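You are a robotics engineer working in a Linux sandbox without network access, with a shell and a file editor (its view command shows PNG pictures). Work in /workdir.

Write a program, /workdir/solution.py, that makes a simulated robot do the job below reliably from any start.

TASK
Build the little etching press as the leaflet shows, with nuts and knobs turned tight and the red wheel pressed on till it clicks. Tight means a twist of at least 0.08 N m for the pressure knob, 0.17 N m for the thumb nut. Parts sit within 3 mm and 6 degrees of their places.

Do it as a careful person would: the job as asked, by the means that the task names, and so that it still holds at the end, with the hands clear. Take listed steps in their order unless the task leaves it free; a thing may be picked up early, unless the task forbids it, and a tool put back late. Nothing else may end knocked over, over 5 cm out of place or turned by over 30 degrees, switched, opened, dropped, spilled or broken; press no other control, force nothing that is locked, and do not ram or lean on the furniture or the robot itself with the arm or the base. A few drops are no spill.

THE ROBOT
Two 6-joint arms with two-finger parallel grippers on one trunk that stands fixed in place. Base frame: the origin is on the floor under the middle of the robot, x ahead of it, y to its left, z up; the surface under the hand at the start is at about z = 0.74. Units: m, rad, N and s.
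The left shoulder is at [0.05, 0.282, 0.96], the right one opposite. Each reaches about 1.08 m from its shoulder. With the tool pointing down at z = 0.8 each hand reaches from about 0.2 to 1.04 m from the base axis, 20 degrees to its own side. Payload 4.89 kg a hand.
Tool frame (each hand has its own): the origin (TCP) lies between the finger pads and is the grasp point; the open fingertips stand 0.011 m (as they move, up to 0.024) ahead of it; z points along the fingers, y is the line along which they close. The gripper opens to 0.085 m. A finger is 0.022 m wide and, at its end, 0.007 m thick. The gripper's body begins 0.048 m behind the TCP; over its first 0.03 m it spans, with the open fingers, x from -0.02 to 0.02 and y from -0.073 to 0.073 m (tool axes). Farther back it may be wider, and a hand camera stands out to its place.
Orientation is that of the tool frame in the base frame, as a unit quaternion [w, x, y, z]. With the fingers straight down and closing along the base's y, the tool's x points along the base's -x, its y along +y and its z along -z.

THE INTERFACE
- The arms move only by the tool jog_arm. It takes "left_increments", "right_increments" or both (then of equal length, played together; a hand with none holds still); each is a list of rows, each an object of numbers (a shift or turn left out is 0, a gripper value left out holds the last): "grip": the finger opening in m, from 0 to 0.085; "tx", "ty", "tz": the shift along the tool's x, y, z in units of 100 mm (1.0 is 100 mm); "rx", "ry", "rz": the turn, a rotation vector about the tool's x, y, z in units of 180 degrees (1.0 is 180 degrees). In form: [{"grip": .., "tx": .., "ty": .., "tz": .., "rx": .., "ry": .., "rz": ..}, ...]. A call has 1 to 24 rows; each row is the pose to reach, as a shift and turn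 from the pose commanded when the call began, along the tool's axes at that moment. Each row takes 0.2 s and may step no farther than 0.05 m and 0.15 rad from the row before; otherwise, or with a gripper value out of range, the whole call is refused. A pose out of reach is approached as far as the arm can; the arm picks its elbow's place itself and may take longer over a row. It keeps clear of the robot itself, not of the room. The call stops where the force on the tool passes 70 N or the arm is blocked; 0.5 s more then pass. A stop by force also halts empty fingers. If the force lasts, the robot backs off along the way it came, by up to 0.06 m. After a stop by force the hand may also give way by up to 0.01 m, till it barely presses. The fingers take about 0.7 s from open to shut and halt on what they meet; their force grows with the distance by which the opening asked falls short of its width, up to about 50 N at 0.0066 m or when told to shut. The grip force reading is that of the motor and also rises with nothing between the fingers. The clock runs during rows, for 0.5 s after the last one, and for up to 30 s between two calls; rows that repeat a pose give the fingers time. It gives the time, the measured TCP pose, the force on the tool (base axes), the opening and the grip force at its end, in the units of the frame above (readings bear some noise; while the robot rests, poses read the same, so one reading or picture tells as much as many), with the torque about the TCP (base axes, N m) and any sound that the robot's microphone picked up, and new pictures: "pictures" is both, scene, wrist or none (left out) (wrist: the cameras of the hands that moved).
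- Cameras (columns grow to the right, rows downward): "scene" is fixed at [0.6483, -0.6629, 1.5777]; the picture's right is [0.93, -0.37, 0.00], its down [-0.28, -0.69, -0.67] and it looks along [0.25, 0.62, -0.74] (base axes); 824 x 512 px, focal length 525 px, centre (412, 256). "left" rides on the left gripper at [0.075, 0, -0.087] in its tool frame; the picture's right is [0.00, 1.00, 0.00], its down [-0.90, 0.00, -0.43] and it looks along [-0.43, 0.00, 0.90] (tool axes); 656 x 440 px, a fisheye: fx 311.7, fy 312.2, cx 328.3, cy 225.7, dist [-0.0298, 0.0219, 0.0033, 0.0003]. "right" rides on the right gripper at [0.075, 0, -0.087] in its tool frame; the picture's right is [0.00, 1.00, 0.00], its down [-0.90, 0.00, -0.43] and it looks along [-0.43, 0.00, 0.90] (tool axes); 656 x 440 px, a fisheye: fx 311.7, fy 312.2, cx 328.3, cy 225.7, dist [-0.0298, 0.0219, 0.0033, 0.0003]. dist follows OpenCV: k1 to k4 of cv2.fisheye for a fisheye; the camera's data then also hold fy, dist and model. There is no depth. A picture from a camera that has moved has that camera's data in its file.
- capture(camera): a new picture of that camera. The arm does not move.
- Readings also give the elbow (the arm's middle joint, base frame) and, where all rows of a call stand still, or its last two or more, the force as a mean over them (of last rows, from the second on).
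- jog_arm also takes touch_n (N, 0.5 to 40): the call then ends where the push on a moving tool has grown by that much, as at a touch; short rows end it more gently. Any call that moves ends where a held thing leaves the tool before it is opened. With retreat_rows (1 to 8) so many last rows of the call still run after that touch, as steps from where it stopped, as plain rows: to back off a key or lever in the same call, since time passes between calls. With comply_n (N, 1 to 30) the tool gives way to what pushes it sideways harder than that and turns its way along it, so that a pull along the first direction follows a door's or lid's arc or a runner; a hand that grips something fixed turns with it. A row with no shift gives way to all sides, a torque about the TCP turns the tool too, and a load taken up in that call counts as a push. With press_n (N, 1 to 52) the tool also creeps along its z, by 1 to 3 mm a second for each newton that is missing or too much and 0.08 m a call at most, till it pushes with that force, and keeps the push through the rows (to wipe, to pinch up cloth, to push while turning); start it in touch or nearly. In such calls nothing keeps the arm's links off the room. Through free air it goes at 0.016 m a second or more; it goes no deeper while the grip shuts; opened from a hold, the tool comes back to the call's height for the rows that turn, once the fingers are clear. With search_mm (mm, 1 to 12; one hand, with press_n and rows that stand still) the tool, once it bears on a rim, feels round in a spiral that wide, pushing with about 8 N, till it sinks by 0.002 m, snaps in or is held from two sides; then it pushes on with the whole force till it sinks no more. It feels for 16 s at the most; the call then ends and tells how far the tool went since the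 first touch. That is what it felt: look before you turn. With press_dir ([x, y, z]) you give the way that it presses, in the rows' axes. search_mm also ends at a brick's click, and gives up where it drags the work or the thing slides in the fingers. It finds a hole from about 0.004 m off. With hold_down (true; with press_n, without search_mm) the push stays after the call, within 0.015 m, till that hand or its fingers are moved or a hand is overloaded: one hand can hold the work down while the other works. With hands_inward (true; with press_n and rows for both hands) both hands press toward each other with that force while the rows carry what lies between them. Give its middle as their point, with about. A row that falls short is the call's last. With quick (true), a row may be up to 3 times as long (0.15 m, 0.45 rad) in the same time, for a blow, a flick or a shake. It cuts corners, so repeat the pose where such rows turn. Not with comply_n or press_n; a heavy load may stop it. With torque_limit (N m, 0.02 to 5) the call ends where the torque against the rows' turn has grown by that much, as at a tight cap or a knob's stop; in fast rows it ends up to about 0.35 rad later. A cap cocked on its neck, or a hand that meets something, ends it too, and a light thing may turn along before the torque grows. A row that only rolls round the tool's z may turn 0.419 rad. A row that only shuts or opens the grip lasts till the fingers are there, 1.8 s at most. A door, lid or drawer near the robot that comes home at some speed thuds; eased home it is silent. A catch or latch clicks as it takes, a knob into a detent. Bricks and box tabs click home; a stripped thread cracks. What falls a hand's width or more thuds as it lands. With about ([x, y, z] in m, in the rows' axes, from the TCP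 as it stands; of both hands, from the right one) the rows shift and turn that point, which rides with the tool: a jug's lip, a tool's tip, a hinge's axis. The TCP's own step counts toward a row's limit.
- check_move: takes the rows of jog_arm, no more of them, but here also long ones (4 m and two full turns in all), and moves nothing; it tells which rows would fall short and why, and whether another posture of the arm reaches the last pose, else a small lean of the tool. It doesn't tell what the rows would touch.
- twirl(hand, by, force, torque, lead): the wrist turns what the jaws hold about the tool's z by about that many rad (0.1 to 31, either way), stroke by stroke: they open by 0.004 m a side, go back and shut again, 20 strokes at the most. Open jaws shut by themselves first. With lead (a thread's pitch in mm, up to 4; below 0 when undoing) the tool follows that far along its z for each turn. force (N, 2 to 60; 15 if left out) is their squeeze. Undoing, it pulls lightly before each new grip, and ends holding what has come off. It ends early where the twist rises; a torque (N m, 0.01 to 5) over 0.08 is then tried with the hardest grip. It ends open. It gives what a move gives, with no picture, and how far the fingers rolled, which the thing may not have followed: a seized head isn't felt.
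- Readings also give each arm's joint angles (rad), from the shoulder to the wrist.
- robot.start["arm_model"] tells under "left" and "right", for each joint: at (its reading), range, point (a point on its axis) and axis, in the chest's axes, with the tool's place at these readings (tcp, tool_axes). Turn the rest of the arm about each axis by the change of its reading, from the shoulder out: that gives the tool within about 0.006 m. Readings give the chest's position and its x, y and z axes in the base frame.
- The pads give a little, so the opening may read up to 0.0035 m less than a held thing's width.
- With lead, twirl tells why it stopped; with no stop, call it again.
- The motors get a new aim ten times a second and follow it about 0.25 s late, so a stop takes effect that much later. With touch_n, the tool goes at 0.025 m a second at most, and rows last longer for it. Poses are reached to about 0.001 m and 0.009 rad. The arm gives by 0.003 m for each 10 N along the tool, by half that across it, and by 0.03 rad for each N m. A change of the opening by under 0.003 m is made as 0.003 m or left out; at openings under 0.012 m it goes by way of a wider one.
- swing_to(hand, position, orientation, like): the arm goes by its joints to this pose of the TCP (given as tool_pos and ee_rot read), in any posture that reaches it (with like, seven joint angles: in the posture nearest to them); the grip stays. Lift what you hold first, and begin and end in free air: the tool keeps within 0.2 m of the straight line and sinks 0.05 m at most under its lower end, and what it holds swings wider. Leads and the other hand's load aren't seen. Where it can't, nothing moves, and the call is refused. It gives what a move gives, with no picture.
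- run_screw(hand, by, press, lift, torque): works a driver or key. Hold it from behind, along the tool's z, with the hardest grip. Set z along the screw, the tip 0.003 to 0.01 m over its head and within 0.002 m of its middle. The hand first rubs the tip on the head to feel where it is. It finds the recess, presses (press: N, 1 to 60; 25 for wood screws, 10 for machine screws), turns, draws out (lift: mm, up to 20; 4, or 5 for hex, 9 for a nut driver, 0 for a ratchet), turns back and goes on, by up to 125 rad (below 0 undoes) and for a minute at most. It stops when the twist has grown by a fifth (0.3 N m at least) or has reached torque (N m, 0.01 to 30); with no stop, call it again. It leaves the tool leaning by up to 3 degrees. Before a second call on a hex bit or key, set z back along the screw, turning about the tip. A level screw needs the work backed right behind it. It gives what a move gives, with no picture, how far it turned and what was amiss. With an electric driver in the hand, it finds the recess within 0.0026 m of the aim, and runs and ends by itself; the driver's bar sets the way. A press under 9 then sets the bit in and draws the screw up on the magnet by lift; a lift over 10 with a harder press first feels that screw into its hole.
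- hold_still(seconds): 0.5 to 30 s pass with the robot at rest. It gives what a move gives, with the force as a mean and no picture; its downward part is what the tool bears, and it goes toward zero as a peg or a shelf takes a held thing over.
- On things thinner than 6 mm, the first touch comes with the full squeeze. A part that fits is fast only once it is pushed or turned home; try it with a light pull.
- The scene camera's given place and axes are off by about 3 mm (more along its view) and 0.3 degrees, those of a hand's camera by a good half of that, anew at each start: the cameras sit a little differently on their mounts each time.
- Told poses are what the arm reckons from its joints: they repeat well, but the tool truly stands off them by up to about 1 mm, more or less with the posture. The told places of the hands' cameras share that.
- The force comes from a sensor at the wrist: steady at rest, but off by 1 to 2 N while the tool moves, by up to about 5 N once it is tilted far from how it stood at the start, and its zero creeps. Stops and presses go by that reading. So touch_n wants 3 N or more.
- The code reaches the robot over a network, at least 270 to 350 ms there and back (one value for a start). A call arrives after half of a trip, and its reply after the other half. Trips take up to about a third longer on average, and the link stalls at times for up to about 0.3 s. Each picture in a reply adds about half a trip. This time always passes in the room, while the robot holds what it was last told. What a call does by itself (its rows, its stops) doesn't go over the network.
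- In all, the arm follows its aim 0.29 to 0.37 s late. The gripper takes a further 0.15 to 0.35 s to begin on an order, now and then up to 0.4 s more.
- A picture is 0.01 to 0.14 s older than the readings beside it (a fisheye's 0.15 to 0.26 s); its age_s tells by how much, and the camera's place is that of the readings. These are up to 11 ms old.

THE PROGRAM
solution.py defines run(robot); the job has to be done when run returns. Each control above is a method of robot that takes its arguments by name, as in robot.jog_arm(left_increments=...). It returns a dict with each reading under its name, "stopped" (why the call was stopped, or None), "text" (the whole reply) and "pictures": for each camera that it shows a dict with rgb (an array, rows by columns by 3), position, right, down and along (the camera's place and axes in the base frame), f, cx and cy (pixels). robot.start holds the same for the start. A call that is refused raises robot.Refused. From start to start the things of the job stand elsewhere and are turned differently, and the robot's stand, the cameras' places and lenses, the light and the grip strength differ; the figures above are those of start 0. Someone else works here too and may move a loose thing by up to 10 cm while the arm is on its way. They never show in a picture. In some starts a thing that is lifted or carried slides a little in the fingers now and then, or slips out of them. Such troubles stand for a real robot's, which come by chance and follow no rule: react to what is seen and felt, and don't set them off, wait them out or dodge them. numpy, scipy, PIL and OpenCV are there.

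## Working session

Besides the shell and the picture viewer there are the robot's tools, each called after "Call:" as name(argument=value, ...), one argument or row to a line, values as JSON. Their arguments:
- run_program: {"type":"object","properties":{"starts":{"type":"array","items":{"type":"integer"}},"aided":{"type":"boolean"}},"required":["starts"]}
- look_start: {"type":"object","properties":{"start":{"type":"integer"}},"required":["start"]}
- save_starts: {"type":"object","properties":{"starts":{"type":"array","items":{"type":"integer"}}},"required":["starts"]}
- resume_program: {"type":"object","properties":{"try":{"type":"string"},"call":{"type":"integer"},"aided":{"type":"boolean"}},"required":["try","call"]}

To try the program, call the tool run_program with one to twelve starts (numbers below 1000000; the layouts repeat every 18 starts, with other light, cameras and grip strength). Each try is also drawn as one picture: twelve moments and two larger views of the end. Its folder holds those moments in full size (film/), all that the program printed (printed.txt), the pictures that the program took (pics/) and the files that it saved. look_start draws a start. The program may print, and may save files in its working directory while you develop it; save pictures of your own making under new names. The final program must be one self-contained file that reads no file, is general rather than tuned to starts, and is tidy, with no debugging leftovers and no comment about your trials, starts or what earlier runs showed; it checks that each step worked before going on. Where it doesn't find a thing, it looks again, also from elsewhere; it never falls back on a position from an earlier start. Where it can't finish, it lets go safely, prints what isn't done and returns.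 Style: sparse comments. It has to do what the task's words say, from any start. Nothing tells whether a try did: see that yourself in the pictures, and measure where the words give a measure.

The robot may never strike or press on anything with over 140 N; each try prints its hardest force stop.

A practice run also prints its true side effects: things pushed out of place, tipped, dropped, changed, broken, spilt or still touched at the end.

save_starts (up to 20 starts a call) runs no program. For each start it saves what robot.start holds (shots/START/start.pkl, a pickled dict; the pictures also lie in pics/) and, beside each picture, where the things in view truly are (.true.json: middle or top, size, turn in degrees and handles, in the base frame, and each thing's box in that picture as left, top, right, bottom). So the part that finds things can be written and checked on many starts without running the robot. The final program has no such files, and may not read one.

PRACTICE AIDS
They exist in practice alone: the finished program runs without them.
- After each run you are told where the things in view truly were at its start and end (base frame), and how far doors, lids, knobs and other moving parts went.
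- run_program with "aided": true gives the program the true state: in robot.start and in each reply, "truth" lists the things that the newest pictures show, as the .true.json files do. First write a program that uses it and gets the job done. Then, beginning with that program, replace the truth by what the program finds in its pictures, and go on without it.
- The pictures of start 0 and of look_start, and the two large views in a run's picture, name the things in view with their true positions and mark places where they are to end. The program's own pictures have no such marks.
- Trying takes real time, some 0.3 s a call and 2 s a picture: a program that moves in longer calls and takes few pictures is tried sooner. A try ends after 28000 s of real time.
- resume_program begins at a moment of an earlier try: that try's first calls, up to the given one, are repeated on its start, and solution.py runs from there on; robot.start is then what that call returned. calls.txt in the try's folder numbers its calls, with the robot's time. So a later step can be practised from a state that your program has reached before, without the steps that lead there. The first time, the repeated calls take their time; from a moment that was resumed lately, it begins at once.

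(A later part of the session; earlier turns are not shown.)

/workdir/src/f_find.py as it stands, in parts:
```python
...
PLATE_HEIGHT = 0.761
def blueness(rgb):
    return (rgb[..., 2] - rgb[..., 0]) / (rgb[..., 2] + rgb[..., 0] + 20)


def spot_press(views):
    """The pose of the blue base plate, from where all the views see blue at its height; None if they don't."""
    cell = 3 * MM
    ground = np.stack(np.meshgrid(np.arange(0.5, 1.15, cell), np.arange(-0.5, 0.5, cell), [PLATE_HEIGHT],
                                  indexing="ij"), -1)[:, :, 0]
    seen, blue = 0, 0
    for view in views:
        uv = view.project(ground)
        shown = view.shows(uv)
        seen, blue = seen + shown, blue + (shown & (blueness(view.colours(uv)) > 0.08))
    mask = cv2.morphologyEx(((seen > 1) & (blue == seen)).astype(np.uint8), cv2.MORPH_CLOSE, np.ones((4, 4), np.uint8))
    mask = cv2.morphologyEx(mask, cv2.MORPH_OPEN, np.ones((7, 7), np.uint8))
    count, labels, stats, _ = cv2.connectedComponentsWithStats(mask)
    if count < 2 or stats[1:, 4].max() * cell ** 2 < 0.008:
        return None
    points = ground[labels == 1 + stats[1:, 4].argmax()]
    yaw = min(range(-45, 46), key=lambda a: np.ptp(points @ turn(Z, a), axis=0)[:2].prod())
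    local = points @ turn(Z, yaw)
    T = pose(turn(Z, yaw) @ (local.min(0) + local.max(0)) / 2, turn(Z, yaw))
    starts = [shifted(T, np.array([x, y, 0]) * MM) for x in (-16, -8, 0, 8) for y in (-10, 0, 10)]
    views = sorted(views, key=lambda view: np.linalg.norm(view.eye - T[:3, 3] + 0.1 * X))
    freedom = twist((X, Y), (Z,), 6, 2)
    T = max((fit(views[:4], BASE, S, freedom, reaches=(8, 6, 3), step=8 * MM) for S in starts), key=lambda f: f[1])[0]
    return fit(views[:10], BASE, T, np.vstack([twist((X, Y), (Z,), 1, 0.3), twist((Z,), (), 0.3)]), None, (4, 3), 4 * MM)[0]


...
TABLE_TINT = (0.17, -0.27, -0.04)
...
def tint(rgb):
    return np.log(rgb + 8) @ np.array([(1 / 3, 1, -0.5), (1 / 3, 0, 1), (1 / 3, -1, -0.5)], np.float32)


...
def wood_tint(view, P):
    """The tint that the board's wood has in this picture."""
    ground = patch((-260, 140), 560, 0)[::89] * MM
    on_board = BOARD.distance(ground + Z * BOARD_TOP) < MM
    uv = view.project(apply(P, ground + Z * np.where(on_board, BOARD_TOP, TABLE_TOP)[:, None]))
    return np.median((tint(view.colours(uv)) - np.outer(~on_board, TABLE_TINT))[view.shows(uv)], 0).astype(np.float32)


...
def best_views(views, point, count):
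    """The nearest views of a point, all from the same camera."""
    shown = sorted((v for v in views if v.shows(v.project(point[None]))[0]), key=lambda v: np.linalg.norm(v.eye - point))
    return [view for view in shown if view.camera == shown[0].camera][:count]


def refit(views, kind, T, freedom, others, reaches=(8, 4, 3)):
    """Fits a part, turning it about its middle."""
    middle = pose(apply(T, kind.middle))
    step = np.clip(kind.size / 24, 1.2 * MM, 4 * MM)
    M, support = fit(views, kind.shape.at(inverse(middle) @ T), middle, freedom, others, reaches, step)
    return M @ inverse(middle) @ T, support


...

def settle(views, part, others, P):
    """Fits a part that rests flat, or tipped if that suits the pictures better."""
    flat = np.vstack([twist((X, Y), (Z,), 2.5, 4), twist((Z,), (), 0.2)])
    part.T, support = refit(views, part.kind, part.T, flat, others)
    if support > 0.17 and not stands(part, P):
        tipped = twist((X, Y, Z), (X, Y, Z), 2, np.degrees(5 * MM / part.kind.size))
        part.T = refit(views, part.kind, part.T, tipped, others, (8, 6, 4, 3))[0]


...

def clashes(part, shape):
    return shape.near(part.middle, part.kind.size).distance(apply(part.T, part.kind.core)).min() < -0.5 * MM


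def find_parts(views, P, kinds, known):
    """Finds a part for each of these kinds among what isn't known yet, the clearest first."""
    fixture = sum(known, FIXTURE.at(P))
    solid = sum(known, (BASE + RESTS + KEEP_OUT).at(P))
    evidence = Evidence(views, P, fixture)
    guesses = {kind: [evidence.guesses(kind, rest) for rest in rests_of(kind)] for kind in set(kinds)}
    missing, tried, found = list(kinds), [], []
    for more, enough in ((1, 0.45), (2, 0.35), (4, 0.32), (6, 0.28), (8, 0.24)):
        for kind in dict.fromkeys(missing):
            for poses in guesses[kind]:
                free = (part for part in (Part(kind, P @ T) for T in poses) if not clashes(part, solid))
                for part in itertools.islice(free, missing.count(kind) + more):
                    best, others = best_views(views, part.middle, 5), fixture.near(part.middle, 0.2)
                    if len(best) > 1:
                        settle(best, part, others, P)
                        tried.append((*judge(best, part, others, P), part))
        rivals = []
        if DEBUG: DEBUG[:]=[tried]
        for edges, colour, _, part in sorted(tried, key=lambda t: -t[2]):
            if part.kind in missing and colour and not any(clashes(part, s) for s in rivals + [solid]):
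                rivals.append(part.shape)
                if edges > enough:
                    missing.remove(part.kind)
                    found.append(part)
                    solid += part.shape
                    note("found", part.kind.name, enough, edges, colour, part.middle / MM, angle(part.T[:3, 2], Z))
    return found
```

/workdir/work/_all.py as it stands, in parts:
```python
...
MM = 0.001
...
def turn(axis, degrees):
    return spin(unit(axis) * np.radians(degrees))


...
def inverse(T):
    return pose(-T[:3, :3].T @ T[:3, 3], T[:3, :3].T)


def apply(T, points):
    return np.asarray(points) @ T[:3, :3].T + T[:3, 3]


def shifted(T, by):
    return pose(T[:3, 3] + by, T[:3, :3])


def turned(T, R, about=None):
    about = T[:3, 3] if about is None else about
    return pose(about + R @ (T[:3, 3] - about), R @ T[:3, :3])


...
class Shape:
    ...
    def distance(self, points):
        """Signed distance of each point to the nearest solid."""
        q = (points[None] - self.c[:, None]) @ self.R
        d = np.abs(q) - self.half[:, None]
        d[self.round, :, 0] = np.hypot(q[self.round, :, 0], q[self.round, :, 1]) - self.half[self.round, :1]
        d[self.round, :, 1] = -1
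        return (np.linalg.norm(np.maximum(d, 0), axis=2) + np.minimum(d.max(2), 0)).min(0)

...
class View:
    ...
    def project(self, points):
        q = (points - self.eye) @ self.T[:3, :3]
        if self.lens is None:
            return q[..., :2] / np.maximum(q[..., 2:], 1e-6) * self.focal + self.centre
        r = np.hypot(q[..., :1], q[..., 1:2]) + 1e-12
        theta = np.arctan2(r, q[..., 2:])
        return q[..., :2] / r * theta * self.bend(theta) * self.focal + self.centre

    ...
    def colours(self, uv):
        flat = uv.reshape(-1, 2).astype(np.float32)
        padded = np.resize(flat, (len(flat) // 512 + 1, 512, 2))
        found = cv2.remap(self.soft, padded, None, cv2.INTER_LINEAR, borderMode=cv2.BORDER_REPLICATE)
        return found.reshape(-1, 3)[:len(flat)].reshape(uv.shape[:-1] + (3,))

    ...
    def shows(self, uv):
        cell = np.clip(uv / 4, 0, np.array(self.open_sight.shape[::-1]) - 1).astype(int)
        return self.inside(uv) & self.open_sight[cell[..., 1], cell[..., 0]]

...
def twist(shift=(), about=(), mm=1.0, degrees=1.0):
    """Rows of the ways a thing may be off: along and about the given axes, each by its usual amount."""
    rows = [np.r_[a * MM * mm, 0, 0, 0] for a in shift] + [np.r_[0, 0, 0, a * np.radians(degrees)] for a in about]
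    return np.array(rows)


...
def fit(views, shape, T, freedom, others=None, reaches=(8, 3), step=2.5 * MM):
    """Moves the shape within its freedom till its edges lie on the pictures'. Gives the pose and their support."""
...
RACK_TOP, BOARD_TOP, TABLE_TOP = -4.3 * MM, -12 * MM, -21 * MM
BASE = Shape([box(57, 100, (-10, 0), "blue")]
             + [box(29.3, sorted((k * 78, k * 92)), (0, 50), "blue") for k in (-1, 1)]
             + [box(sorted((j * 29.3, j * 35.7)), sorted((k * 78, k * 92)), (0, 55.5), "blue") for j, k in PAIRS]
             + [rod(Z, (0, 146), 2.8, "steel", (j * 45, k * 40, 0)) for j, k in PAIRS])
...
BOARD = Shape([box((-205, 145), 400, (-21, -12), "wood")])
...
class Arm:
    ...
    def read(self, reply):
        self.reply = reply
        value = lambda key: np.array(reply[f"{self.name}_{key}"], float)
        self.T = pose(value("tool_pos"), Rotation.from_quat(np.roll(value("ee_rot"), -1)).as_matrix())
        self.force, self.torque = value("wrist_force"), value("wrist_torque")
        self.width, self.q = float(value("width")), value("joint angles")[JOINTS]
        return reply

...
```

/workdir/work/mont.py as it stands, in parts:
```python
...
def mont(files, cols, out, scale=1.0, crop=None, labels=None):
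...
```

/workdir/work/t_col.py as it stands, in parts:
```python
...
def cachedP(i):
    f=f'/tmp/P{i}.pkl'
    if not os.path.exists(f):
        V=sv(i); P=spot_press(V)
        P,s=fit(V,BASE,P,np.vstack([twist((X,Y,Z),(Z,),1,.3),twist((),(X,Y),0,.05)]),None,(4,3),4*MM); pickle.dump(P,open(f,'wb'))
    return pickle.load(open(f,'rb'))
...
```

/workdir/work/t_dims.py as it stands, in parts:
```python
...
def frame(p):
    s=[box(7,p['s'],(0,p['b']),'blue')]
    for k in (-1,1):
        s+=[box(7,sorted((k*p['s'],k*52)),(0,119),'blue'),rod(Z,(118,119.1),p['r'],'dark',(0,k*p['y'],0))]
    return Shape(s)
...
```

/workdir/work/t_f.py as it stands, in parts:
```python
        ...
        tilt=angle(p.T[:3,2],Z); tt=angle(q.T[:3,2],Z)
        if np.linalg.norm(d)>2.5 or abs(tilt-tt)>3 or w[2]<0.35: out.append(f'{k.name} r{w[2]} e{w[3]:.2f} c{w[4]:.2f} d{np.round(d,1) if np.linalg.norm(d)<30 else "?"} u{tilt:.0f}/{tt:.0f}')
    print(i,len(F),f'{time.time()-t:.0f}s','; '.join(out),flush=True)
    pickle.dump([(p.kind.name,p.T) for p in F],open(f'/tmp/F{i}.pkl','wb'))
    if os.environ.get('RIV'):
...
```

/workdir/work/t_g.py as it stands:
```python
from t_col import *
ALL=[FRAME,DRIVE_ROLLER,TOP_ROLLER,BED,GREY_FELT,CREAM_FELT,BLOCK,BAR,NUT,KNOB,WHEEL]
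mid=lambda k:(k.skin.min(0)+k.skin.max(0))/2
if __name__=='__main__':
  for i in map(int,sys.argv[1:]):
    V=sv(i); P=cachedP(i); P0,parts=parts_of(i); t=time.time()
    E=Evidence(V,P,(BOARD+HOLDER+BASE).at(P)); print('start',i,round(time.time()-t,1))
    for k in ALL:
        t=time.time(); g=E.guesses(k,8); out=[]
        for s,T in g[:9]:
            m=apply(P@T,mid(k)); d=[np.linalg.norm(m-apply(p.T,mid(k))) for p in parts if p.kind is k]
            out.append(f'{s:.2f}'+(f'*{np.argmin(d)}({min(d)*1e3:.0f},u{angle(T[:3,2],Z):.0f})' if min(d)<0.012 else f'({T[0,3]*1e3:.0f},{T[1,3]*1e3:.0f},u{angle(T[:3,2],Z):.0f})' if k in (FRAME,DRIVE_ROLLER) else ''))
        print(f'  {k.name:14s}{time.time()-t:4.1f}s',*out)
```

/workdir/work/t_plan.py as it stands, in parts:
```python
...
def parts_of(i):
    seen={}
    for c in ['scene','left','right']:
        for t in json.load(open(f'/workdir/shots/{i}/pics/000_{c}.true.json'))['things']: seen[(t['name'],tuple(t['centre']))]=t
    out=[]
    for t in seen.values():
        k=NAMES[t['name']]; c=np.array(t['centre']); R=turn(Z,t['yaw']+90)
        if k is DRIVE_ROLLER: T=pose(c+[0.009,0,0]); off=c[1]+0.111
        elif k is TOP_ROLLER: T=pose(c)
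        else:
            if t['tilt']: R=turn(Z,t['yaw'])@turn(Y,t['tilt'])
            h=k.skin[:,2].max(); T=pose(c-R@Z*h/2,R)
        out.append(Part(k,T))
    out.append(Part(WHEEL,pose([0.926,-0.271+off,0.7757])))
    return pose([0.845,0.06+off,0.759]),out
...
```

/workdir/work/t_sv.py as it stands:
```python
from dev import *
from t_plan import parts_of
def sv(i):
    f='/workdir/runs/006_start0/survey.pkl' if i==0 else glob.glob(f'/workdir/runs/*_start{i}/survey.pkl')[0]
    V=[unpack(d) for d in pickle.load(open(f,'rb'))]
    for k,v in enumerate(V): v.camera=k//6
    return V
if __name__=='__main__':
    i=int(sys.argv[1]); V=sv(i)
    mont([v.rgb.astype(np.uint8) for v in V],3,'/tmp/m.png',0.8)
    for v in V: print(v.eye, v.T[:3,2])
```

Call:
run_program(
  starts=[21,22,23,25,26,27,28,30,31,32,34,35],
)

```text
start 21: the program ran to its end; ended at 56 s after 20 calls; force stops 0; side effects: none; picture: runs/018_start21/film.png
truly, at the start (base frame, m): drive roller middle [0.906, -0.061, 0.765], turned -90.0 degrees; top roller middle [0.915, -0.131, 0.765], turned -90.0 degrees; press bed middle [0.867, 0.38, 0.761], turned -90.0 degrees; grey press felt middle [0.778, 0.38, 0.759], turned -90.0 degrees; cream press felt middle [0.693, 0.38, 0.759], turned -90.0 degrees; side frame middle [0.95, 0.445, 0.809], turned -90.0 degrees; bearing block middle [0.675, 0.169, 0.76], turned -94.0 degrees; bridge bar middle [0.803, -0.08, 0.755], turned -90.0 degrees; side frame middle [0.95, 0.31, 0.809], turned -90.0 degrees; bearing block middle [0.617, -0.038, 0.751], turned 90.0 degrees; bridge bar middle [0.826, -0.258, 0.755], turned -32.0 degrees; thumb nut middle [0.671, 0.106, 0.755], turned -179.0 degrees; thumb nut middle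 [0.728, 0.044, 0.755], turned 25.0 degrees; thumb nut middle [0.699, -0.112, 0.755], turned 163.0 degrees; thumb nut middle [0.751, -0.005, 0.755], turned -24.0 degrees; pressure knob middle [0.647, -0.145, 0.757], turned 159.0 degrees
truly, at the end (base frame, m): drive roller middle [0.906, -0.061, 0.765], turned -90.0 degrees; top roller middle [0.915, -0.131, 0.765], turned -90.0 degrees; press bed middle [0.867, 0.38, 0.761], turned -90.0 degrees; grey press felt middle [0.778, 0.38, 0.759], turned -90.0 degrees; cream press felt middle [0.693, 0.38, 0.759], turned -90.0 degrees; side frame middle [0.95, 0.445, 0.809], turned -90.0 degrees; bearing block middle [0.675, 0.169, 0.76], turned -94.0 degrees; bridge bar middle [0.803, -0.08, 0.755], turned -90.0 degrees; side frame middle [0.95, 0.31, 0.809], turned -90.0 degrees; bearing block middle [0.617, -0.038, 0.751], turned 90.0 degrees; bridge bar middle [0.826, -0.258, 0.755], turned -32.0 degrees; thumb nut middle [0.671, 0.106, 0.755], turned -179.0 degrees; thumb nut middle [0.728, 0.044, 0.755], turned 25.0 degrees; thumb nut middle [0.699, -0.112, 0.755], turned 163.0 degrees; thumb nut middle [0.751, -0.005, 0.755], turned -24.0 degrees; pressure knob middle [0.647, -0.145, 0.757], turned 159.0 degrees
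sim 55.4 real 59.19505286216736 [array([-1.73, -1.43,  3.  ]), array([-1.43, -0.36,  2.1 ])]
press [844.75 109.76 761.1 ]

start 22: the program ran to its end; ended at 53 s after 20 calls; force stops 0; side effects: none; picture: runs/018_start22/film.png
truly, at the start (base frame, m): drive roller middle [0.906, -0.111, 0.765], turned -90.0 degrees; top roller middle [0.915, -0.181, 0.765], turned -90.0 degrees; press bed middle [0.867, 0.33, 0.761], turned -90.0 degrees; grey press felt middle [0.778, 0.33, 0.759], turned -90.0 degrees; cream press felt middle [0.693, 0.33, 0.759], turned -90.0 degrees; side frame middle [0.95, 0.395, 0.809], turned -90.0 degrees; bearing block middle [0.689, 0.218, 0.76], turned -8.0 degrees; bridge bar middle [0.695, -0.026, 0.755], turned 132.0 degrees; side frame middle [0.95, 0.26, 0.809], turned -90.0 degrees; bearing block middle [0.656, -0.21, 0.76], turned -136.0 degrees; bridge bar middle [0.765, -0.294, 0.755], turned 160.0 degrees; thumb nut middle [0.714, -0.105, 0.755], turned 123.0 degrees; thumb nut middle [0.834, -0.167, 0.755], turned 3.0 degrees; thumb nut middle [0.709, -0.196, 0.755], turned 102.0 degrees; thumb nut middle [0.65, -0.31, 0.755], turned 121.0 degrees; pressure knob middle [0.629, -0.113, 0.755], turned 147.0 degrees
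truly, at the end (base frame, m): drive roller middle [0.906, -0.111, 0.765], turned -90.0 degrees; top roller middle [0.915, -0.181, 0.765], turned -90.0 degrees; press bed middle [0.867, 0.33, 0.761], turned -90.0 degrees; grey press felt middle [0.778, 0.33, 0.759], turned -90.0 degrees; cream press felt middle [0.693, 0.33, 0.759], turned -90.0 degrees; side frame middle [0.95, 0.395, 0.809], turned -90.0 degrees; bearing block middle [0.689, 0.218, 0.76], turned -8.0 degrees; bridge bar middle [0.695, -0.026, 0.755], turned 132.0 degrees; side frame middle [0.95, 0.26, 0.809], turned -90.0 degrees; bearing block middle [0.656, -0.21, 0.76], turned -136.0 degrees; bridge bar middle [0.765, -0.294, 0.755], turned 160.0 degrees; thumb nut middle [0.714, -0.105, 0.755], turned 123.0 degrees; thumb nut middle [0.834, -0.167, 0.755], turned 3.0 degrees; thumb nut middle [0.709, -0.196, 0.755], turned 102.0 degrees; thumb nut middle [0.65, -0.31, 0.755], turned 121.0 degrees; pressure knob middle [0.629, -0.113, 0.755], turned 147.0 degrees
sim 53.1 real 55.94090270996094 [array([ 2.25, -0.48, -1.67]), array([-2.15,  0.71,  1.74])]
press None

start 23: the program ran to its end; ended at 55 s after 20 calls; force stops 0; side effects: none; picture: runs/018_start23/film.png
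truly, at the start (base frame, m): drive roller middle [0.906, -0.211, 0.765], turned -90.0 degrees; top roller middle [0.915, -0.281, 0.765], turned -90.0 degrees; press bed middle [0.867, 0.23, 0.761], turned -90.0 degrees; grey press felt middle [0.778, 0.23, 0.759], turned -90.0 degrees; cream press felt middle [0.693, 0.23, 0.759], turned -90.0 degrees; side frame middle [0.95, 0.295, 0.809], turned -90.0 degrees; bearing block middle [0.752, -0.303, 0.76], turned 92.0 degrees; bridge bar middle [0.632, -0.03, 0.754], turned -47.0 degrees; side frame middle [0.95, 0.16, 0.809], turned -90.0 degrees; bearing block middle [0.684, -0.14, 0.76], turned 141.0 degrees; bridge bar middle [0.868, -0.386, 0.755], turned -71.0 degrees; thumb nut middle [0.707, -0.279, 0.755], turned -47.0 degrees; thumb nut middle [0.773, -0.225, 0.755], turned -77.0 degrees; thumb nut middle [0.739, -0.345, 0.755], turned -113.0 degrees; thumb nut middle [0.814, -0.279, 0.755], turned -167.0 degrees; pressure knob middle [0.731, -0.061, 0.759], turned 33.0 degrees
truly, at the end (base frame, m): drive roller middle [0.906, -0.211, 0.765], turned -90.0 degrees; top roller middle [0.915, -0.281, 0.765], turned -90.0 degrees; press bed middle [0.867, 0.23, 0.761], turned -90.0 degrees; grey press felt middle [0.778, 0.23, 0.759], turned -90.0 degrees; cream press felt middle [0.693, 0.23, 0.759], turned -90.0 degrees; side frame middle [0.95, 0.295, 0.809], turned -90.0 degrees; bearing block middle [0.752, -0.303, 0.76], turned 92.0 degrees; bridge bar middle [0.632, -0.03, 0.754], turned -47.0 degrees; side frame middle [0.95, 0.16, 0.809], turned -90.0 degrees; bearing block middle [0.684, -0.14, 0.76], turned 141.0 degrees; bridge bar middle [0.868, -0.386, 0.755], turned -71.0 degrees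; thumb nut middle [0.707, -0.279, 0.755], turned -47.0 degrees; thumb nut middle [0.773, -0.225, 0.755], turned -77.0 degrees; thumb nut middle [0.739, -0.345, 0.755], turned -113.0 degrees; thumb nut middle [0.814, -0.279, 0.755], turned -167.0 degrees; pressure knob middle [0.731, -0.061, 0.759], turned 33.0 degrees
sim 55.0 real 57.81438636779785 [array([-1.42, -1.15, -0.11]), array([ 1.2 ,  0.03, -2.51])]
press None

start 25: the program ran to its end; ended at 56 s after 20 calls; force stops 0; side effects: none; picture: runs/018_start25/film.png
truly, at the start (base frame, m): drive roller middle [0.906, -0.111, 0.765], turned -90.0 degrees; top roller middle [0.915, -0.181, 0.765], turned -90.0 degrees; press bed middle [0.867, 0.33, 0.761], turned -90.0 degrees; grey press felt middle [0.778, 0.33, 0.759], turned -90.0 degrees; cream press felt middle [0.693, 0.33, 0.759], turned -90.0 degrees; side frame middle [0.95, 0.395, 0.809], turned -90.0 degrees; bearing block middle [0.746, 0.129, 0.76], turned -87.0 degrees; bridge bar middle [0.721, 0.057, 0.755], turned -138.0 degrees; side frame middle [0.95, 0.26, 0.809], turned -90.0 degrees; bearing block middle [0.743, -0.268, 0.76], turned 165.0 degrees; bridge bar middle [0.837, -0.281, 0.755], turned -69.0 degrees; thumb nut middle [0.648, -0.001, 0.755], turned -22.0 degrees; thumb nut middle [0.723, -0.013, 0.755], turned -97.0 degrees; thumb nut middle [0.631, -0.185, 0.748], turned -77.0 degrees; thumb nut middle [0.627, -0.101, 0.752], turned -83.0 degrees; pressure knob middle [0.768, -0.174, 0.759], turned -157.0 degrees
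truly, at the end (base frame, m): drive roller middle [0.906, -0.111, 0.765], turned -90.0 degrees; top roller middle [0.915, -0.181, 0.765], turned -90.0 degrees; press bed middle [0.867, 0.33, 0.761], turned -90.0 degrees; grey press felt middle [0.778, 0.33, 0.759], turned -90.0 degrees; cream press felt middle [0.693, 0.33, 0.759], turned -90.0 degrees; side frame middle [0.95, 0.395, 0.809], turned -90.0 degrees; bearing block middle [0.746, 0.129, 0.76], turned -87.0 degrees; bridge bar middle [0.721, 0.057, 0.755], turned -138.0 degrees; side frame middle [0.95, 0.26, 0.809], turned -90.0 degrees; bearing block middle [0.743, -0.268, 0.76], turned 165.0 degrees; bridge bar middle [0.837, -0.281, 0.755], turned -69.0 degrees; thumb nut middle [0.648, -0.001, 0.755], turned -22.0 degrees; thumb nut middle [0.723, -0.013, 0.755], turned -97.0 degrees; thumb nut middle [0.631, -0.185, 0.748], turned -77.0 degrees; thumb nut middle [0.627, -0.101, 0.752], turned -83.0 degrees; pressure knob middle [0.768, -0.174, 0.759], turned -157.0 degrees
sim 55.8 real 58.32753586769104 [array([-0.25, -1.74, -1.41]), array([-1.  ,  0.99, -0.04])]
press None

start 26: the program ran to its end; ended at 55 s after 20 calls; force stops 0; side effects: none; picture: runs/018_start26/film.png
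truly, at the start (base frame, m): drive roller middle [0.906, -0.061, 0.765], turned -90.0 degrees; top roller middle [0.915, -0.131, 0.765], turned -90.0 degrees; press bed middle [0.867, 0.38, 0.761], turned -90.0 degrees; grey press felt middle [0.778, 0.38, 0.759], turned -90.0 degrees; cream press felt middle [0.693, 0.38, 0.759], turned -90.0 degrees; side frame middle [0.95, 0.445, 0.809], turned -90.0 degrees; bearing block middle [0.759, 0.115, 0.76], turned -72.0 degrees; bridge bar middle [0.718, -0.001, 0.755], turned 176.0 degrees; side frame middle [0.95, 0.31, 0.809], turned -90.0 degrees; bearing block middle [0.757, 0.196, 0.76], turned -172.0 degrees; bridge bar middle [0.859, -0.233, 0.755], turned -141.0 degrees; thumb nut middle [0.677, 0.095, 0.755], turned -118.0 degrees; thumb nut middle [0.751, -0.075, 0.755], turned 22.0 degrees; thumb nut middle [0.63, -0.207, 0.752], turned 82.0 degrees; thumb nut middle [0.739, 0.07, 0.755], turned 169.0 degrees; pressure knob middle [0.803, -0.12, 0.759], turned -75.0 degrees
truly, at the end (base frame, m): drive roller middle [0.906, -0.061, 0.765], turned -90.0 degrees; top roller middle [0.915, -0.131, 0.765], turned -90.0 degrees; press bed middle [0.867, 0.38, 0.761], turned -90.0 degrees; grey press felt middle [0.778, 0.38, 0.759], turned -90.0 degrees; cream press felt middle [0.693, 0.38, 0.759], turned -90.0 degrees; side frame middle [0.95, 0.445, 0.809], turned -90.0 degrees; bearing block middle [0.759, 0.115, 0.76], turned -72.0 degrees; bridge bar middle [0.718, -0.001, 0.755], turned 176.0 degrees; side frame middle [0.95, 0.31, 0.809], turned -90.0 degrees; bearing block middle [0.757, 0.196, 0.76], turned -172.0 degrees; bridge bar middle [0.859, -0.233, 0.755], turned -141.0 degrees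; thumb nut middle [0.677, 0.095, 0.755], turned -118.0 degrees; thumb nut middle [0.751, -0.075, 0.755], turned 22.0 degrees; thumb nut middle [0.63, -0.207, 0.752], turned 82.0 degrees; thumb nut middle [0.739, 0.07, 0.755], turned 169.0 degrees; pressure knob middle [0.803, -0.12, 0.759], turned -75.0 degrees
sim 54.6 real 55.91120910644531 [array([-1.06,  0.78, -0.34]), array([-2.63, -0.99,  2.8 ])]
press [844.89 109.63 760.98]

start 27: the program ran to its end; ended at 53 s after 20 calls; force stops 0; side effects: none; picture: runs/018_start27/film.png
truly, at the start (base frame, m): drive roller middle [0.906, -0.061, 0.765], turned -90.0 degrees; top roller middle [0.915, -0.131, 0.765], turned -90.0 degrees; press bed middle [0.867, 0.38, 0.761], turned -90.0 degrees; grey press felt middle [0.778, 0.38, 0.759], turned -90.0 degrees; cream press felt middle [0.693, 0.38, 0.759], turned -90.0 degrees; side frame middle [0.95, 0.445, 0.809], turned -90.0 degrees; bearing block middle [0.607, 0.11, 0.751], turned 81.0 degrees; bridge bar middle [0.803, -0.08, 0.755], turned -90.0 degrees; side frame middle [0.95, 0.31, 0.809], turned -90.0 degrees; bearing block middle [0.739, 0.142, 0.76], turned -179.0 degrees; bridge bar middle [0.715, -0.201, 0.755], turned -91.0 degrees; thumb nut middle [0.651, -0.133, 0.755], turned 38.0 degrees; thumb nut middle [0.689, -0.023, 0.755], turned 47.0 degrees; thumb nut middle [0.744, 0.082, 0.755], turned -65.0 degrees; thumb nut middle [0.763, -0.191, 0.755], turned 26.0 degrees; pressure knob middle [0.848, -0.186, 0.759], turned 43.0 degrees
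truly, at the end (base frame, m): drive roller middle [0.906, -0.061, 0.765], turned -90.0 degrees; top roller middle [0.915, -0.131, 0.765], turned -90.0 degrees; press bed middle [0.867, 0.38, 0.761], turned -90.0 degrees; grey press felt middle [0.778, 0.38, 0.759], turned -90.0 degrees; cream press felt middle [0.693, 0.38, 0.759], turned -90.0 degrees; side frame middle [0.95, 0.445, 0.809], turned -90.0 degrees; bearing block middle [0.607, 0.11, 0.751], turned 81.0 degrees; bridge bar middle [0.803, -0.08, 0.755], turned -90.0 degrees; side frame middle [0.95, 0.31, 0.809], turned -90.0 degrees; bearing block middle [0.739, 0.142, 0.76], turned -179.0 degrees; bridge bar middle [0.715, -0.201, 0.755], turned -91.0 degrees; thumb nut middle [0.651, -0.133, 0.755], turned 38.0 degrees; thumb nut middle [0.689, -0.023, 0.755], turned 47.0 degrees; thumb nut middle [0.744, 0.082, 0.755], turned -65.0 degrees; thumb nut middle [0.763, -0.191, 0.755], turned 26.0 degrees; pressure knob middle [0.848, -0.186, 0.759], turned 43.0 degrees
sim 53.1 real 58.298216581344604 [array([ 0.16,  1.68, -1.21]), array([ 1.07,  1.09, -1.06])]
press [843.97 109.78 760.16]

start 28: the program ran to its end; ended at 54 s after 20 calls; force stops 0; side effects: none; picture: runs/018_start28/film.png
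truly, at the start (base frame, m): drive roller middle [0.906, -0.161, 0.765], turned -90.0 degrees; top roller middle [0.915, -0.231, 0.765], turned -90.0 degrees; press bed middle [0.867, 0.28, 0.761], turned -90.0 degrees; grey press felt middle [0.778, 0.28, 0.759], turned -90.0 degrees; cream press felt middle [0.693, 0.28, 0.759], turned -90.0 degrees; side frame middle [0.95, 0.345, 0.809], turned -90.0 degrees; bearing block middle [0.65, -0.343, 0.76], turned 1.0 degrees; bridge bar middle [0.803, -0.18, 0.755], turned -90.0 degrees; side frame middle [0.95, 0.21, 0.809], turned -90.0 degrees; bearing block middle [0.75, 0.049, 0.76], turned 110.0 degrees; bridge bar middle [0.652, -0.25, 0.755], turned 92.0 degrees; thumb nut middle [0.722, 0.005, 0.755], turned -89.0 degrees; thumb nut middle [0.667, 0.038, 0.755], turned 35.0 degrees; thumb nut middle [0.631, -0.141, 0.748], turned 74.0 degrees; thumb nut middle [0.861, -0.288, 0.755], turned 107.0 degrees; pressure knob middle [0.685, -0.024, 0.759], turned 61.0 degrees
truly, at the end (base frame, m): drive roller middle [0.906, -0.161, 0.765], turned -90.0 degrees; top roller middle [0.915, -0.231, 0.765], turned -90.0 degrees; press bed middle [0.867, 0.28, 0.761], turned -90.0 degrees; grey press felt middle [0.778, 0.28, 0.759], turned -90.0 degrees; cream press felt middle [0.693, 0.28, 0.759], turned -90.0 degrees; side frame middle [0.95, 0.345, 0.809], turned -90.0 degrees; bearing block middle [0.65, -0.343, 0.76], turned 1.0 degrees; bridge bar middle [0.803, -0.18, 0.755], turned -90.0 degrees; side frame middle [0.95, 0.21, 0.809], turned -90.0 degrees; bearing block middle [0.75, 0.049, 0.76], turned 110.0 degrees; bridge bar middle [0.652, -0.25, 0.755], turned 92.0 degrees; thumb nut middle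 [0.722, 0.005, 0.755], turned -89.0 degrees; thumb nut middle [0.667, 0.038, 0.755], turned 35.0 degrees; thumb nut middle [0.631, -0.141, 0.748], turned 74.0 degrees; thumb nut middle [0.861, -0.288, 0.755], turned 107.0 degrees; pressure knob middle [0.685, -0.024, 0.759], turned 61.0 degrees
sim 53.5 real 60.638137340545654 [array([ 1.38,  0.64, -2.14]), array([0.88, 0.13, 0.32])]
press None

start 30: the program ran to its end; ended at 56 s after 20 calls; force stops 0; side effects: none; picture: runs/018_start30/film.png
truly, at the start (base frame, m): drive roller middle [0.906, -0.211, 0.765], turned -90.0 degrees; top roller middle [0.915, -0.281, 0.765], turned -90.0 degrees; press bed middle [0.867, 0.23, 0.761], turned -90.0 degrees; grey press felt middle [0.778, 0.23, 0.759], turned -90.0 degrees; cream press felt middle [0.693, 0.23, 0.759], turned -90.0 degrees; side frame middle [0.95, 0.295, 0.809], turned -90.0 degrees; bearing block middle [0.709, 0.069, 0.76], turned -147.0 degrees; bridge bar middle [0.649, -0.115, 0.755], turned -48.0 degrees; side frame middle [0.95, 0.16, 0.809], turned -90.0 degrees; bearing block middle [0.73, 0.017, 0.76], turned -100.0 degrees; bridge bar middle [0.763, -0.39, 0.755], turned 111.0 degrees; thumb nut middle [0.689, -0.003, 0.755], turned 104.0 degrees; thumb nut middle [0.644, -0.272, 0.755], turned 32.0 degrees; thumb nut middle [0.844, -0.409, 0.755], turned -176.0 degrees; thumb nut middle [0.755, -0.125, 0.755], turned -170.0 degrees; pressure knob middle [0.72, -0.199, 0.759], turned -168.0 degrees
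truly, at the end (base frame, m): drive roller middle [0.906, -0.211, 0.765], turned -90.0 degrees; top roller middle [0.915, -0.281, 0.765], turned -90.0 degrees; press bed middle [0.867, 0.23, 0.761], turned -90.0 degrees; grey press felt middle [0.778, 0.23, 0.759], turned -90.0 degrees; cream press felt middle [0.693, 0.23, 0.759], turned -90.0 degrees; side frame middle [0.95, 0.295, 0.809], turned -90.0 degrees; bearing block middle [0.709, 0.069, 0.76], turned -147.0 degrees; bridge bar middle [0.649, -0.115, 0.755], turned -48.0 degrees; side frame middle [0.95, 0.16, 0.809], turned -90.0 degrees; bearing block middle [0.73, 0.017, 0.76], turned -100.0 degrees; bridge bar middle [0.763, -0.39, 0.755], turned 111.0 degrees; thumb nut middle [0.689, -0.003, 0.755], turned 104.0 degrees; thumb nut middle [0.644, -0.272, 0.755], turned 32.0 degrees; thumb nut middle [0.844, -0.409, 0.755], turned -176.0 degrees; thumb nut middle [0.755, -0.125, 0.755], turned -170.0 degrees; pressure knob middle [0.72, -0.199, 0.759], turned -168.0 degrees
sim 55.3 real 62.16569542884827 [array([-0.13,  1.49, -2.69]), array([-0.44, -1.44, -0.53])]
press [844.47 -39.54 760.38]

start 31: the program ran to its end; ended at 55 s after 20 calls; force stops 0; side effects: none; picture: runs/018_start31/film.png
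truly, at the start (base frame, m): drive roller middle [0.906, -0.061, 0.765], turned -90.0 degrees; top roller middle [0.915, -0.131, 0.765], turned -90.0 degrees; press bed middle [0.867, 0.38, 0.761], turned -90.0 degrees; grey press felt middle [0.778, 0.38, 0.759], turned -90.0 degrees; cream press felt middle [0.693, 0.38, 0.759], turned -90.0 degrees; side frame middle [0.95, 0.445, 0.809], turned -90.0 degrees; bearing block middle [0.649, 0.131, 0.76], turned -51.0 degrees; bridge bar middle [0.744, 0.122, 0.755], turned 82.0 degrees; side frame middle [0.95, 0.31, 0.809], turned -90.0 degrees; bearing block middle [0.629, -0.116, 0.753], turned 162.0 degrees; bridge bar middle [0.803, -0.218, 0.755], turned -90.0 degrees; thumb nut middle [0.631, -0.045, 0.749], turned -129.0 degrees; thumb nut middle [0.848, -0.228, 0.755], turned 61.0 degrees; thumb nut middle [0.749, -0.09, 0.755], turned -76.0 degrees; thumb nut middle [0.71, -0.143, 0.755], turned -118.0 degrees; pressure knob middle [0.708, 0.045, 0.759], turned 142.0 degrees
truly, at the end (base frame, m): drive roller middle [0.906, -0.061, 0.765], turned -90.0 degrees; top roller middle [0.915, -0.131, 0.765], turned -90.0 degrees; press bed middle [0.867, 0.38, 0.761], turned -90.0 degrees; grey press felt middle [0.778, 0.38, 0.759], turned -90.0 degrees; cream press felt middle [0.693, 0.38, 0.759], turned -90.0 degrees; side frame middle [0.95, 0.445, 0.809], turned -90.0 degrees; bearing block middle [0.649, 0.131, 0.76], turned -51.0 degrees; bridge bar middle [0.744, 0.122, 0.755], turned 82.0 degrees; side frame middle [0.95, 0.31, 0.809], turned -90.0 degrees; bearing block middle [0.629, -0.116, 0.753], turned 162.0 degrees; bridge bar middle [0.803, -0.218, 0.755], turned -90.0 degrees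; thumb nut middle [0.631, -0.045, 0.749], turned -129.0 degrees; thumb nut middle [0.848, -0.228, 0.755], turned 61.0 degrees; thumb nut middle [0.749, -0.09, 0.755], turned -76.0 degrees; thumb nut middle [0.71, -0.143, 0.755], turned -118.0 degrees; pressure knob middle [0.708, 0.045, 0.759], turned 142.0 degrees
sim 54.7 real 61.70385694503784 [array([-2.41,  0.04,  1.3 ]), array([0.25, 1.29, 1.43])]
press [845.11 109.53 761.11]

start 32: the program ran to its end; ended at 55 s after 20 calls; force stops 0; side effects: none; picture: runs/018_start32/film.png
truly, at the start (base frame, m): drive roller middle [0.906, -0.061, 0.765], turned -90.0 degrees; top roller middle [0.915, -0.131, 0.765], turned -90.0 degrees; press bed middle [0.867, 0.38, 0.761], turned -90.0 degrees; grey press felt middle [0.778, 0.38, 0.759], turned -90.0 degrees; cream press felt middle [0.693, 0.38, 0.759], turned -90.0 degrees; side frame middle [0.95, 0.445, 0.809], turned -90.0 degrees; bearing block middle [0.641, 0.027, 0.76], turned -179.0 degrees; bridge bar middle [0.759, -0.047, 0.755], turned 10.0 degrees; side frame middle [0.95, 0.31, 0.809], turned -90.0 degrees; bearing block middle [0.749, 0.028, 0.76], turned 143.0 degrees; bridge bar middle [0.797, -0.176, 0.755], turned 25.0 degrees; thumb nut middle [0.837, 0.244, 0.755], turned -54.0 degrees; thumb nut middle [0.696, 0.002, 0.755], turned 70.0 degrees; thumb nut middle [0.842, -0.248, 0.755], turned -150.0 degrees; thumb nut middle [0.749, -0.236, 0.755], turned -90.0 degrees; pressure knob middle [0.734, 0.114, 0.759], turned -82.0 degrees
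truly, at the end (base frame, m): drive roller middle [0.906, -0.061, 0.765], turned -90.0 degrees; top roller middle [0.915, -0.131, 0.765], turned -90.0 degrees; press bed middle [0.867, 0.38, 0.761], turned -90.0 degrees; grey press felt middle [0.778, 0.38, 0.759], turned -90.0 degrees; cream press felt middle [0.693, 0.38, 0.759], turned -90.0 degrees; side frame middle [0.95, 0.445, 0.809], turned -90.0 degrees; bearing block middle [0.641, 0.027, 0.76], turned -179.0 degrees; bridge bar middle [0.759, -0.047, 0.755], turned 10.0 degrees; side frame middle [0.95, 0.31, 0.809], turned -90.0 degrees; bearing block middle [0.749, 0.028, 0.76], turned 143.0 degrees; bridge bar middle [0.797, -0.176, 0.755], turned 25.0 degrees; thumb nut middle [0.837, 0.244, 0.755], turned -54.0 degrees; thumb nut middle [0.696, 0.002, 0.755], turned 70.0 degrees; thumb nut middle [0.842, -0.248, 0.755], turned -150.0 degrees; thumb nut middle [0.749, -0.236, 0.755], turned -90.0 degrees; pressure knob middle [0.734, 0.114, 0.759], turned -82.0 degrees
sim 54.5 real 60.440688133239746 [array([-1.35, -1.18,  0.49]), array([ 0.31, -1.61, -1.21])]
press None

start 34: the program ran to its end; ended at 55 s after 20 calls; force stops 0; side effects: none; picture: runs/018_start34/film.png
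truly, at the start (base frame, m): drive roller middle [0.906, -0.211, 0.765], turned -90.0 degrees; top roller middle [0.915, -0.281, 0.765], turned -90.0 degrees; press bed middle [0.867, 0.23, 0.761], turned -90.0 degrees; grey press felt middle [0.778, 0.23, 0.759], turned -90.0 degrees; cream press felt middle [0.693, 0.23, 0.759], turned -90.0 degrees; side frame middle [0.95, 0.295, 0.809], turned -90.0 degrees; bearing block middle [0.796, -0.241, 0.76], turned 137.0 degrees; bridge bar middle [0.703, 0.05, 0.755], turned -179.0 degrees; side frame middle [0.95, 0.16, 0.809], turned -90.0 degrees; bearing block middle [0.879, -0.389, 0.76], turned -172.0 degrees; bridge bar middle [0.823, -0.357, 0.755], turned 75.0 degrees; thumb nut middle [0.658, -0.39, 0.755], turned -124.0 degrees; thumb nut middle [0.694, -0.153, 0.755], turned -98.0 degrees; thumb nut middle [0.735, -0.082, 0.755], turned 25.0 degrees; thumb nut middle [0.743, -0.314, 0.755], turned 10.0 degrees; pressure knob middle [0.69, -0.33, 0.774], turned -90.0 degrees
truly, at the end (base frame, m): drive roller middle [0.906, -0.211, 0.765], turned -90.0 degrees; top roller middle [0.915, -0.281, 0.765], turned -90.0 degrees; press bed middle [0.867, 0.23, 0.761], turned -90.0 degrees; grey press felt middle [0.778, 0.23, 0.759], turned -90.0 degrees; cream press felt middle [0.693, 0.23, 0.759], turned -90.0 degrees; side frame middle [0.95, 0.295, 0.809], turned -90.0 degrees; bearing block middle [0.796, -0.241, 0.76], turned 137.0 degrees; bridge bar middle [0.703, 0.05, 0.755], turned -179.0 degrees; side frame middle [0.95, 0.16, 0.809], turned -90.0 degrees; bearing block middle [0.879, -0.389, 0.76], turned -172.0 degrees; bridge bar middle [0.823, -0.357, 0.755], turned 75.0 degrees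; thumb nut middle [0.658, -0.39, 0.755], turned -124.0 degrees; thumb nut middle [0.694, -0.153, 0.755], turned -98.0 degrees; thumb nut middle [0.735, -0.082, 0.755], turned 25.0 degrees; thumb nut middle [0.743, -0.314, 0.755], turned 10.0 degrees; pressure knob middle [0.69, -0.33, 0.774], turned -90.0 degrees
sim 54.7 real 58.87402153015137 [array([ 2.07, -0.54,  0.74]), array([ 0.02, -1.13,  1.01])]
press [845.14 -40.5  760.23]

start 35: the program ran to its end; ended at 56 s after 20 calls; force stops 0; side effects: none; picture: runs/018_start35/film.png
truly, at the start (base frame, m): drive roller middle [0.906, -0.161, 0.765], turned -90.0 degrees; top roller middle [0.915, -0.231, 0.765], turned -90.0 degrees; press bed middle [0.867, 0.28, 0.761], turned -90.0 degrees; grey press felt middle [0.778, 0.28, 0.759], turned -90.0 degrees; cream press felt middle [0.693, 0.28, 0.759], turned -90.0 degrees; side frame middle [0.95, 0.345, 0.809], turned -90.0 degrees; bearing block middle [0.708, 0.07, 0.76], turned 130.0 degrees; bridge bar middle [0.807, -0.216, 0.755], turned -75.0 degrees; side frame middle [0.95, 0.21, 0.809], turned -90.0 degrees; bearing block middle [0.697, -0.043, 0.76], turned 31.0 degrees; bridge bar middle [0.836, -0.298, 0.755], turned 5.0 degrees; thumb nut middle [0.748, -0.11, 0.755], turned 105.0 degrees; thumb nut middle [0.853, -0.354, 0.755], turned -167.0 degrees; thumb nut middle [0.786, -0.343, 0.755], turned -25.0 degrees; thumb nut middle [0.642, -0.307, 0.755], turned -32.0 degrees; pressure knob middle [0.68, -0.122, 0.759], turned -119.0 degrees
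truly, at the end (base frame, m): drive roller middle [0.906, -0.161, 0.765], turned -90.0 degrees; top roller middle [0.915, -0.231, 0.765], turned -90.0 degrees; press bed middle [0.867, 0.28, 0.761], turned -90.0 degrees; grey press felt middle [0.778, 0.28, 0.759], turned -90.0 degrees; cream press felt middle [0.693, 0.28, 0.759], turned -90.0 degrees; side frame middle [0.95, 0.345, 0.809], turned -90.0 degrees; bearing block middle [0.708, 0.07, 0.76], turned 130.0 degrees; bridge bar middle [0.807, -0.216, 0.755], turned -75.0 degrees; side frame middle [0.95, 0.21, 0.809], turned -90.0 degrees; bearing block middle [0.697, -0.043, 0.76], turned 31.0 degrees; bridge bar middle [0.836, -0.298, 0.755], turned 5.0 degrees; thumb nut middle [0.748, -0.11, 0.755], turned 105.0 degrees; thumb nut middle [0.853, -0.354, 0.755], turned -167.0 degrees; thumb nut middle [0.786, -0.343, 0.755], turned -25.0 degrees; thumb nut middle [0.642, -0.307, 0.755], turned -32.0 degrees; pressure knob middle [0.68, -0.122, 0.759], turned -119.0 degrees
sim 55.2 real 55.607616901397705 [array([-1.23, -0.61,  0.25]), array([-1.58, -0.36, -1.72])]
press None
```

```bash
cd /workdir; python3 - <<'E'
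p='work/t_sv.py'; s=open(p).read()
s=s.replace("    for k,v in enumerate(V): v.camera=k//6\n","    for k,v in enumerate(V): v.camera=k//(len(V)//2)\n")
open(p,'w').write(s)
p='work/t_plan.py'; s=open(p).read()
s=s.replace("shots/{i}/pics","shots/{i%18}/pics")
open(p,'w').write(s)
E
cd work; cat > t_p2.py <<'E'
from t_sv import *
ims=[]
for i in (22,23,25,35):
    views=sv(i); cell=3*MM
    ground = np.stack(np.meshgrid(np.arange(0.5, 1.15, cell), np.arange(-0.5, 0.5, cell), [PLATE_HEIGHT],indexing="ij"), -1)[:, :, 0]
    seen, blue = 0, 0
    for view in views:
        uv = view.project(ground); shown = view.shows(uv)
        seen, blue = seen + shown, blue + (shown & (blueness(view.colours(uv)) > 0.08))
    f=blue/np.maximum(seen,1); ims.append((np.dstack([f,f>.75,blue==seen])*255).astype(np.uint8))
mont(ims,4,'/tmp/m.png')
E
python3 t_p2.py
```

```text
(no output)
```

View /tmp/m.png

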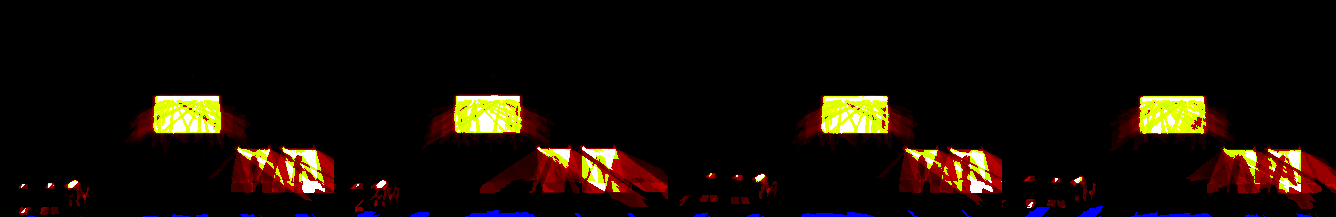

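```bash
cd /workdir; python3 - <<'E'
p='src/f_find.py'; s=open(p).read()
old=s[s.index('    mask = cv2.morphologyEx(((seen'):s.index('    yaw = min(range')]
s=s.replace(old,'''    mask = ((seen > 1) & (blue > 0.7 * seen)).astype(np.uint8)
    for operation, size in ((cv2.MORPH_CLOSE, 3), (cv2.MORPH_OPEN, 7)):
        mask = cv2.morphologyEx(mask, operation, np.ones((size, size), np.uint8))
    labels = cv2.connectedComponents(mask)[1]
    points = ground[(labels == np.bincount(labels.ravel(), (blue * mask).ravel()).argmax()) & (mask > 0)]
    if len(points) * cell ** 2 < 0.012:
        return None
''').replace("from where all the views see blue at its height; None if they don't.","from where the views see blue at its height; None if they don't.")
old=s[s.index('def settle('):s.index('def clashes(')]
s=s.replace(old,'''def floor_under(points):
    """The height of the board or the table under points in the press's frame."""
    return np.where(BOARD.distance(points * [1, 1, 0] + Z * BOARD_TOP) < 0.1 * MM, BOARD_TOP, TABLE_TOP)


def settle(views, part, others, P):
    """Fits a part that rests flat or, at the board's edge, may have tipped over it."""
    kind, T = part.kind, inverse(P) @ part.T
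    skin, middle = apply(T, kind.skin), apply(T, kind.middle)
    floor = floor_under(skin)
    flat = np.vstack([twist((X, Y), (Z,), 2.5, 4), twist((Z,), (), 0.2)])
    if floor.min() == floor.max() and abs(skin[:, 2].min() - floor[0]) < 2 * MM or kind.size > 0.11:
        part.T = refit(views, kind, part.T, flat, others)[0]
        return
    outward = -X if middle[0] < -0.17 else X if middle[0] > 0.12 else Y * np.sign(middle[1])
    tipped = twist((X, Y, Z), (X, Y, Z), 1.5, np.degrees(3 * MM / kind.size))
    fits = []
    for degrees in (0, 11, 22):
        S = turned(T, turn(np.cross(Z, outward), degrees), middle + Z * 0.005)
        skin = apply(S, kind.skin)
        S, support = refit(views[:4], kind, P @ shifted(S, Z * (floor_under(skin) - skin[:, 2]).max()), flat, others, (8, 4))
        fits += [(support + 0.03, S)] * (degrees == 0)
        if support > 0.2:
            fits.append(refit(views, kind, S, tipped, others, (6, 4, 3))[::-1])
    part.T = max(fits, key=lambda f: f[0])[1]


DEBUG=[]
''')
s=s.replace('''    on_board = BOARD.distance(ground + Z * BOARD_TOP) < MM
    uv = view.project(apply(P, ground + Z * np.where(on_board, BOARD_TOP, TABLE_TOP)[:, None]))
    return np.median((tint(view.colours(uv)) - np.outer(~on_board, TABLE_TINT))[view.shows(uv)], 0).astype(np.float32)
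''','''    floor = floor_under(ground)
    uv = view.project(apply(P, ground + np.outer(floor, Z)))
    tints = tint(view.colours(uv)) - np.outer(floor == TABLE_TOP, TABLE_TINT)
    return np.median(tints[view.shows(uv)], 0).astype(np.float32)
''').replace("best_views(views, part.middle, 5)","best_views(views, part.middle, 6)")
open(p,'w').write(s)
p='work/t_col.py'; s=open(p).read()
s=s.replace("        P,s=fit(V,BASE,P,np.vstack([twist((X,Y,Z),(Z,),1,.3),twist((),(X,Y),0,.05)]),None,(4,3),4*MM); pickle.dump","        pickle.dump")
open(p,'w').write(s)
E
cd work; sed -i "s/    print(i,len(F),/    print(i,(P[:3,3]-P0[:3,3]-Z*.002)*1e3,len(F),/; s/ or w\[2\]<0.35: out/ or w[2]<0.35 or w[3]<0.37: out/; s/ c{w\[4\]:.2f}//; s/np.linalg.norm(d)>2.5 or abs(tilt-tt)>3/(np.linalg.norm(d)>3 or abs(tilt-tt)>4) and not (k is KNOB and np.linalg.norm(d)>30 and w[3]>.4)/" t_f.py
export OMP_NUM_THREADS=1 OPENBLAS_NUM_THREADS=1 RIV=1; timeout 560 python3 t_f.py 21 22 23 25 26 27 & (sleep 2; timeout 560 python3 t_f.py 28 30 31 32 34 35 >/tmp/b); wait; cat /tmp/b
```

```text
21 [-0.25 -0.24  0.1 ] 18 51s top roller r0.35 e0.37 d[ 0.  -0.   0.1] u0/0
22 [-0.95  0.53 -0.95] 18 68s drive roller r0.32 e0.34 d[-0.8 -0.3 -0.8] u0/0; top roller r0.28 e0.30 d[-0.9 -0.  -0.8] u0/0
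23 [-2.2   0.02 -0.18] 18 63s bridge bar r0.45 e0.54 d[-1.7  0.4  0.1] u18/11; drive roller r0.28 e0.31 d[-2.  -0.2 -0.3] u0/0; top roller r0.28 e0.31 d[-2.1  0.  -0.3] u0/0
      [(149, 'bridge ba', 0), (128, 'bridge ba', 180), (36, 'bridge ba', 90)]
25 [-0.45  0.07 -0.56] 18 61s drive roller r0.35 e0.36 d[-0.3 -0.1 -0.5] u0/0; pressure knob r0.35 e0.35 d? u74/74; thumb nut r0.35 e0.35 d[ 0.5  0.1 -0.4] u90/90; top roller r0.32 e0.34 d[-0.6  0.  -0.5] u0/0
26 [-0.11 -0.37 -0.02] 18 54s 
27 [-1.03 -0.23 -0.85] 18 63s drive roller r0.35 e0.36 d[-1.3  0.4 -0.7] u0/0; top roller r0.35 e0.36 d[-1.3  0.  -0.8] u0/0
28 [-0.05  0.16 -0.42] 18 57s 
      [(97, 'bearing b', 0), (78, 'bearing b', 179), (18, 'bearing b', 90)]
30 [-0.53  0.46 -0.62] 18 59s 
31 [ 0.11 -0.47  0.12] 18 59s bearing block r0.45 e0.46 d[-0.6 -1.6 -1. ] u18/22
32 [-0.01  0.21 -0.42] 18 52s 
      [(122, 'bearing b', 0), (99, 'bearing b', 179), (98, 'bearing b', 179)]
34 [ 0.14 -0.5  -0.76] 18 51s 
35 [-0.19  0.28 -0.1 ] 18 66s pressure knob r0.35 e0.35 d? u95/74; drive roller r0.32 e0.33 d[-0.7 -0.3 -0.1] u0/0; top roller r0.28 e0.28 d[-1.  -0.4 -0.1] u0/0
```

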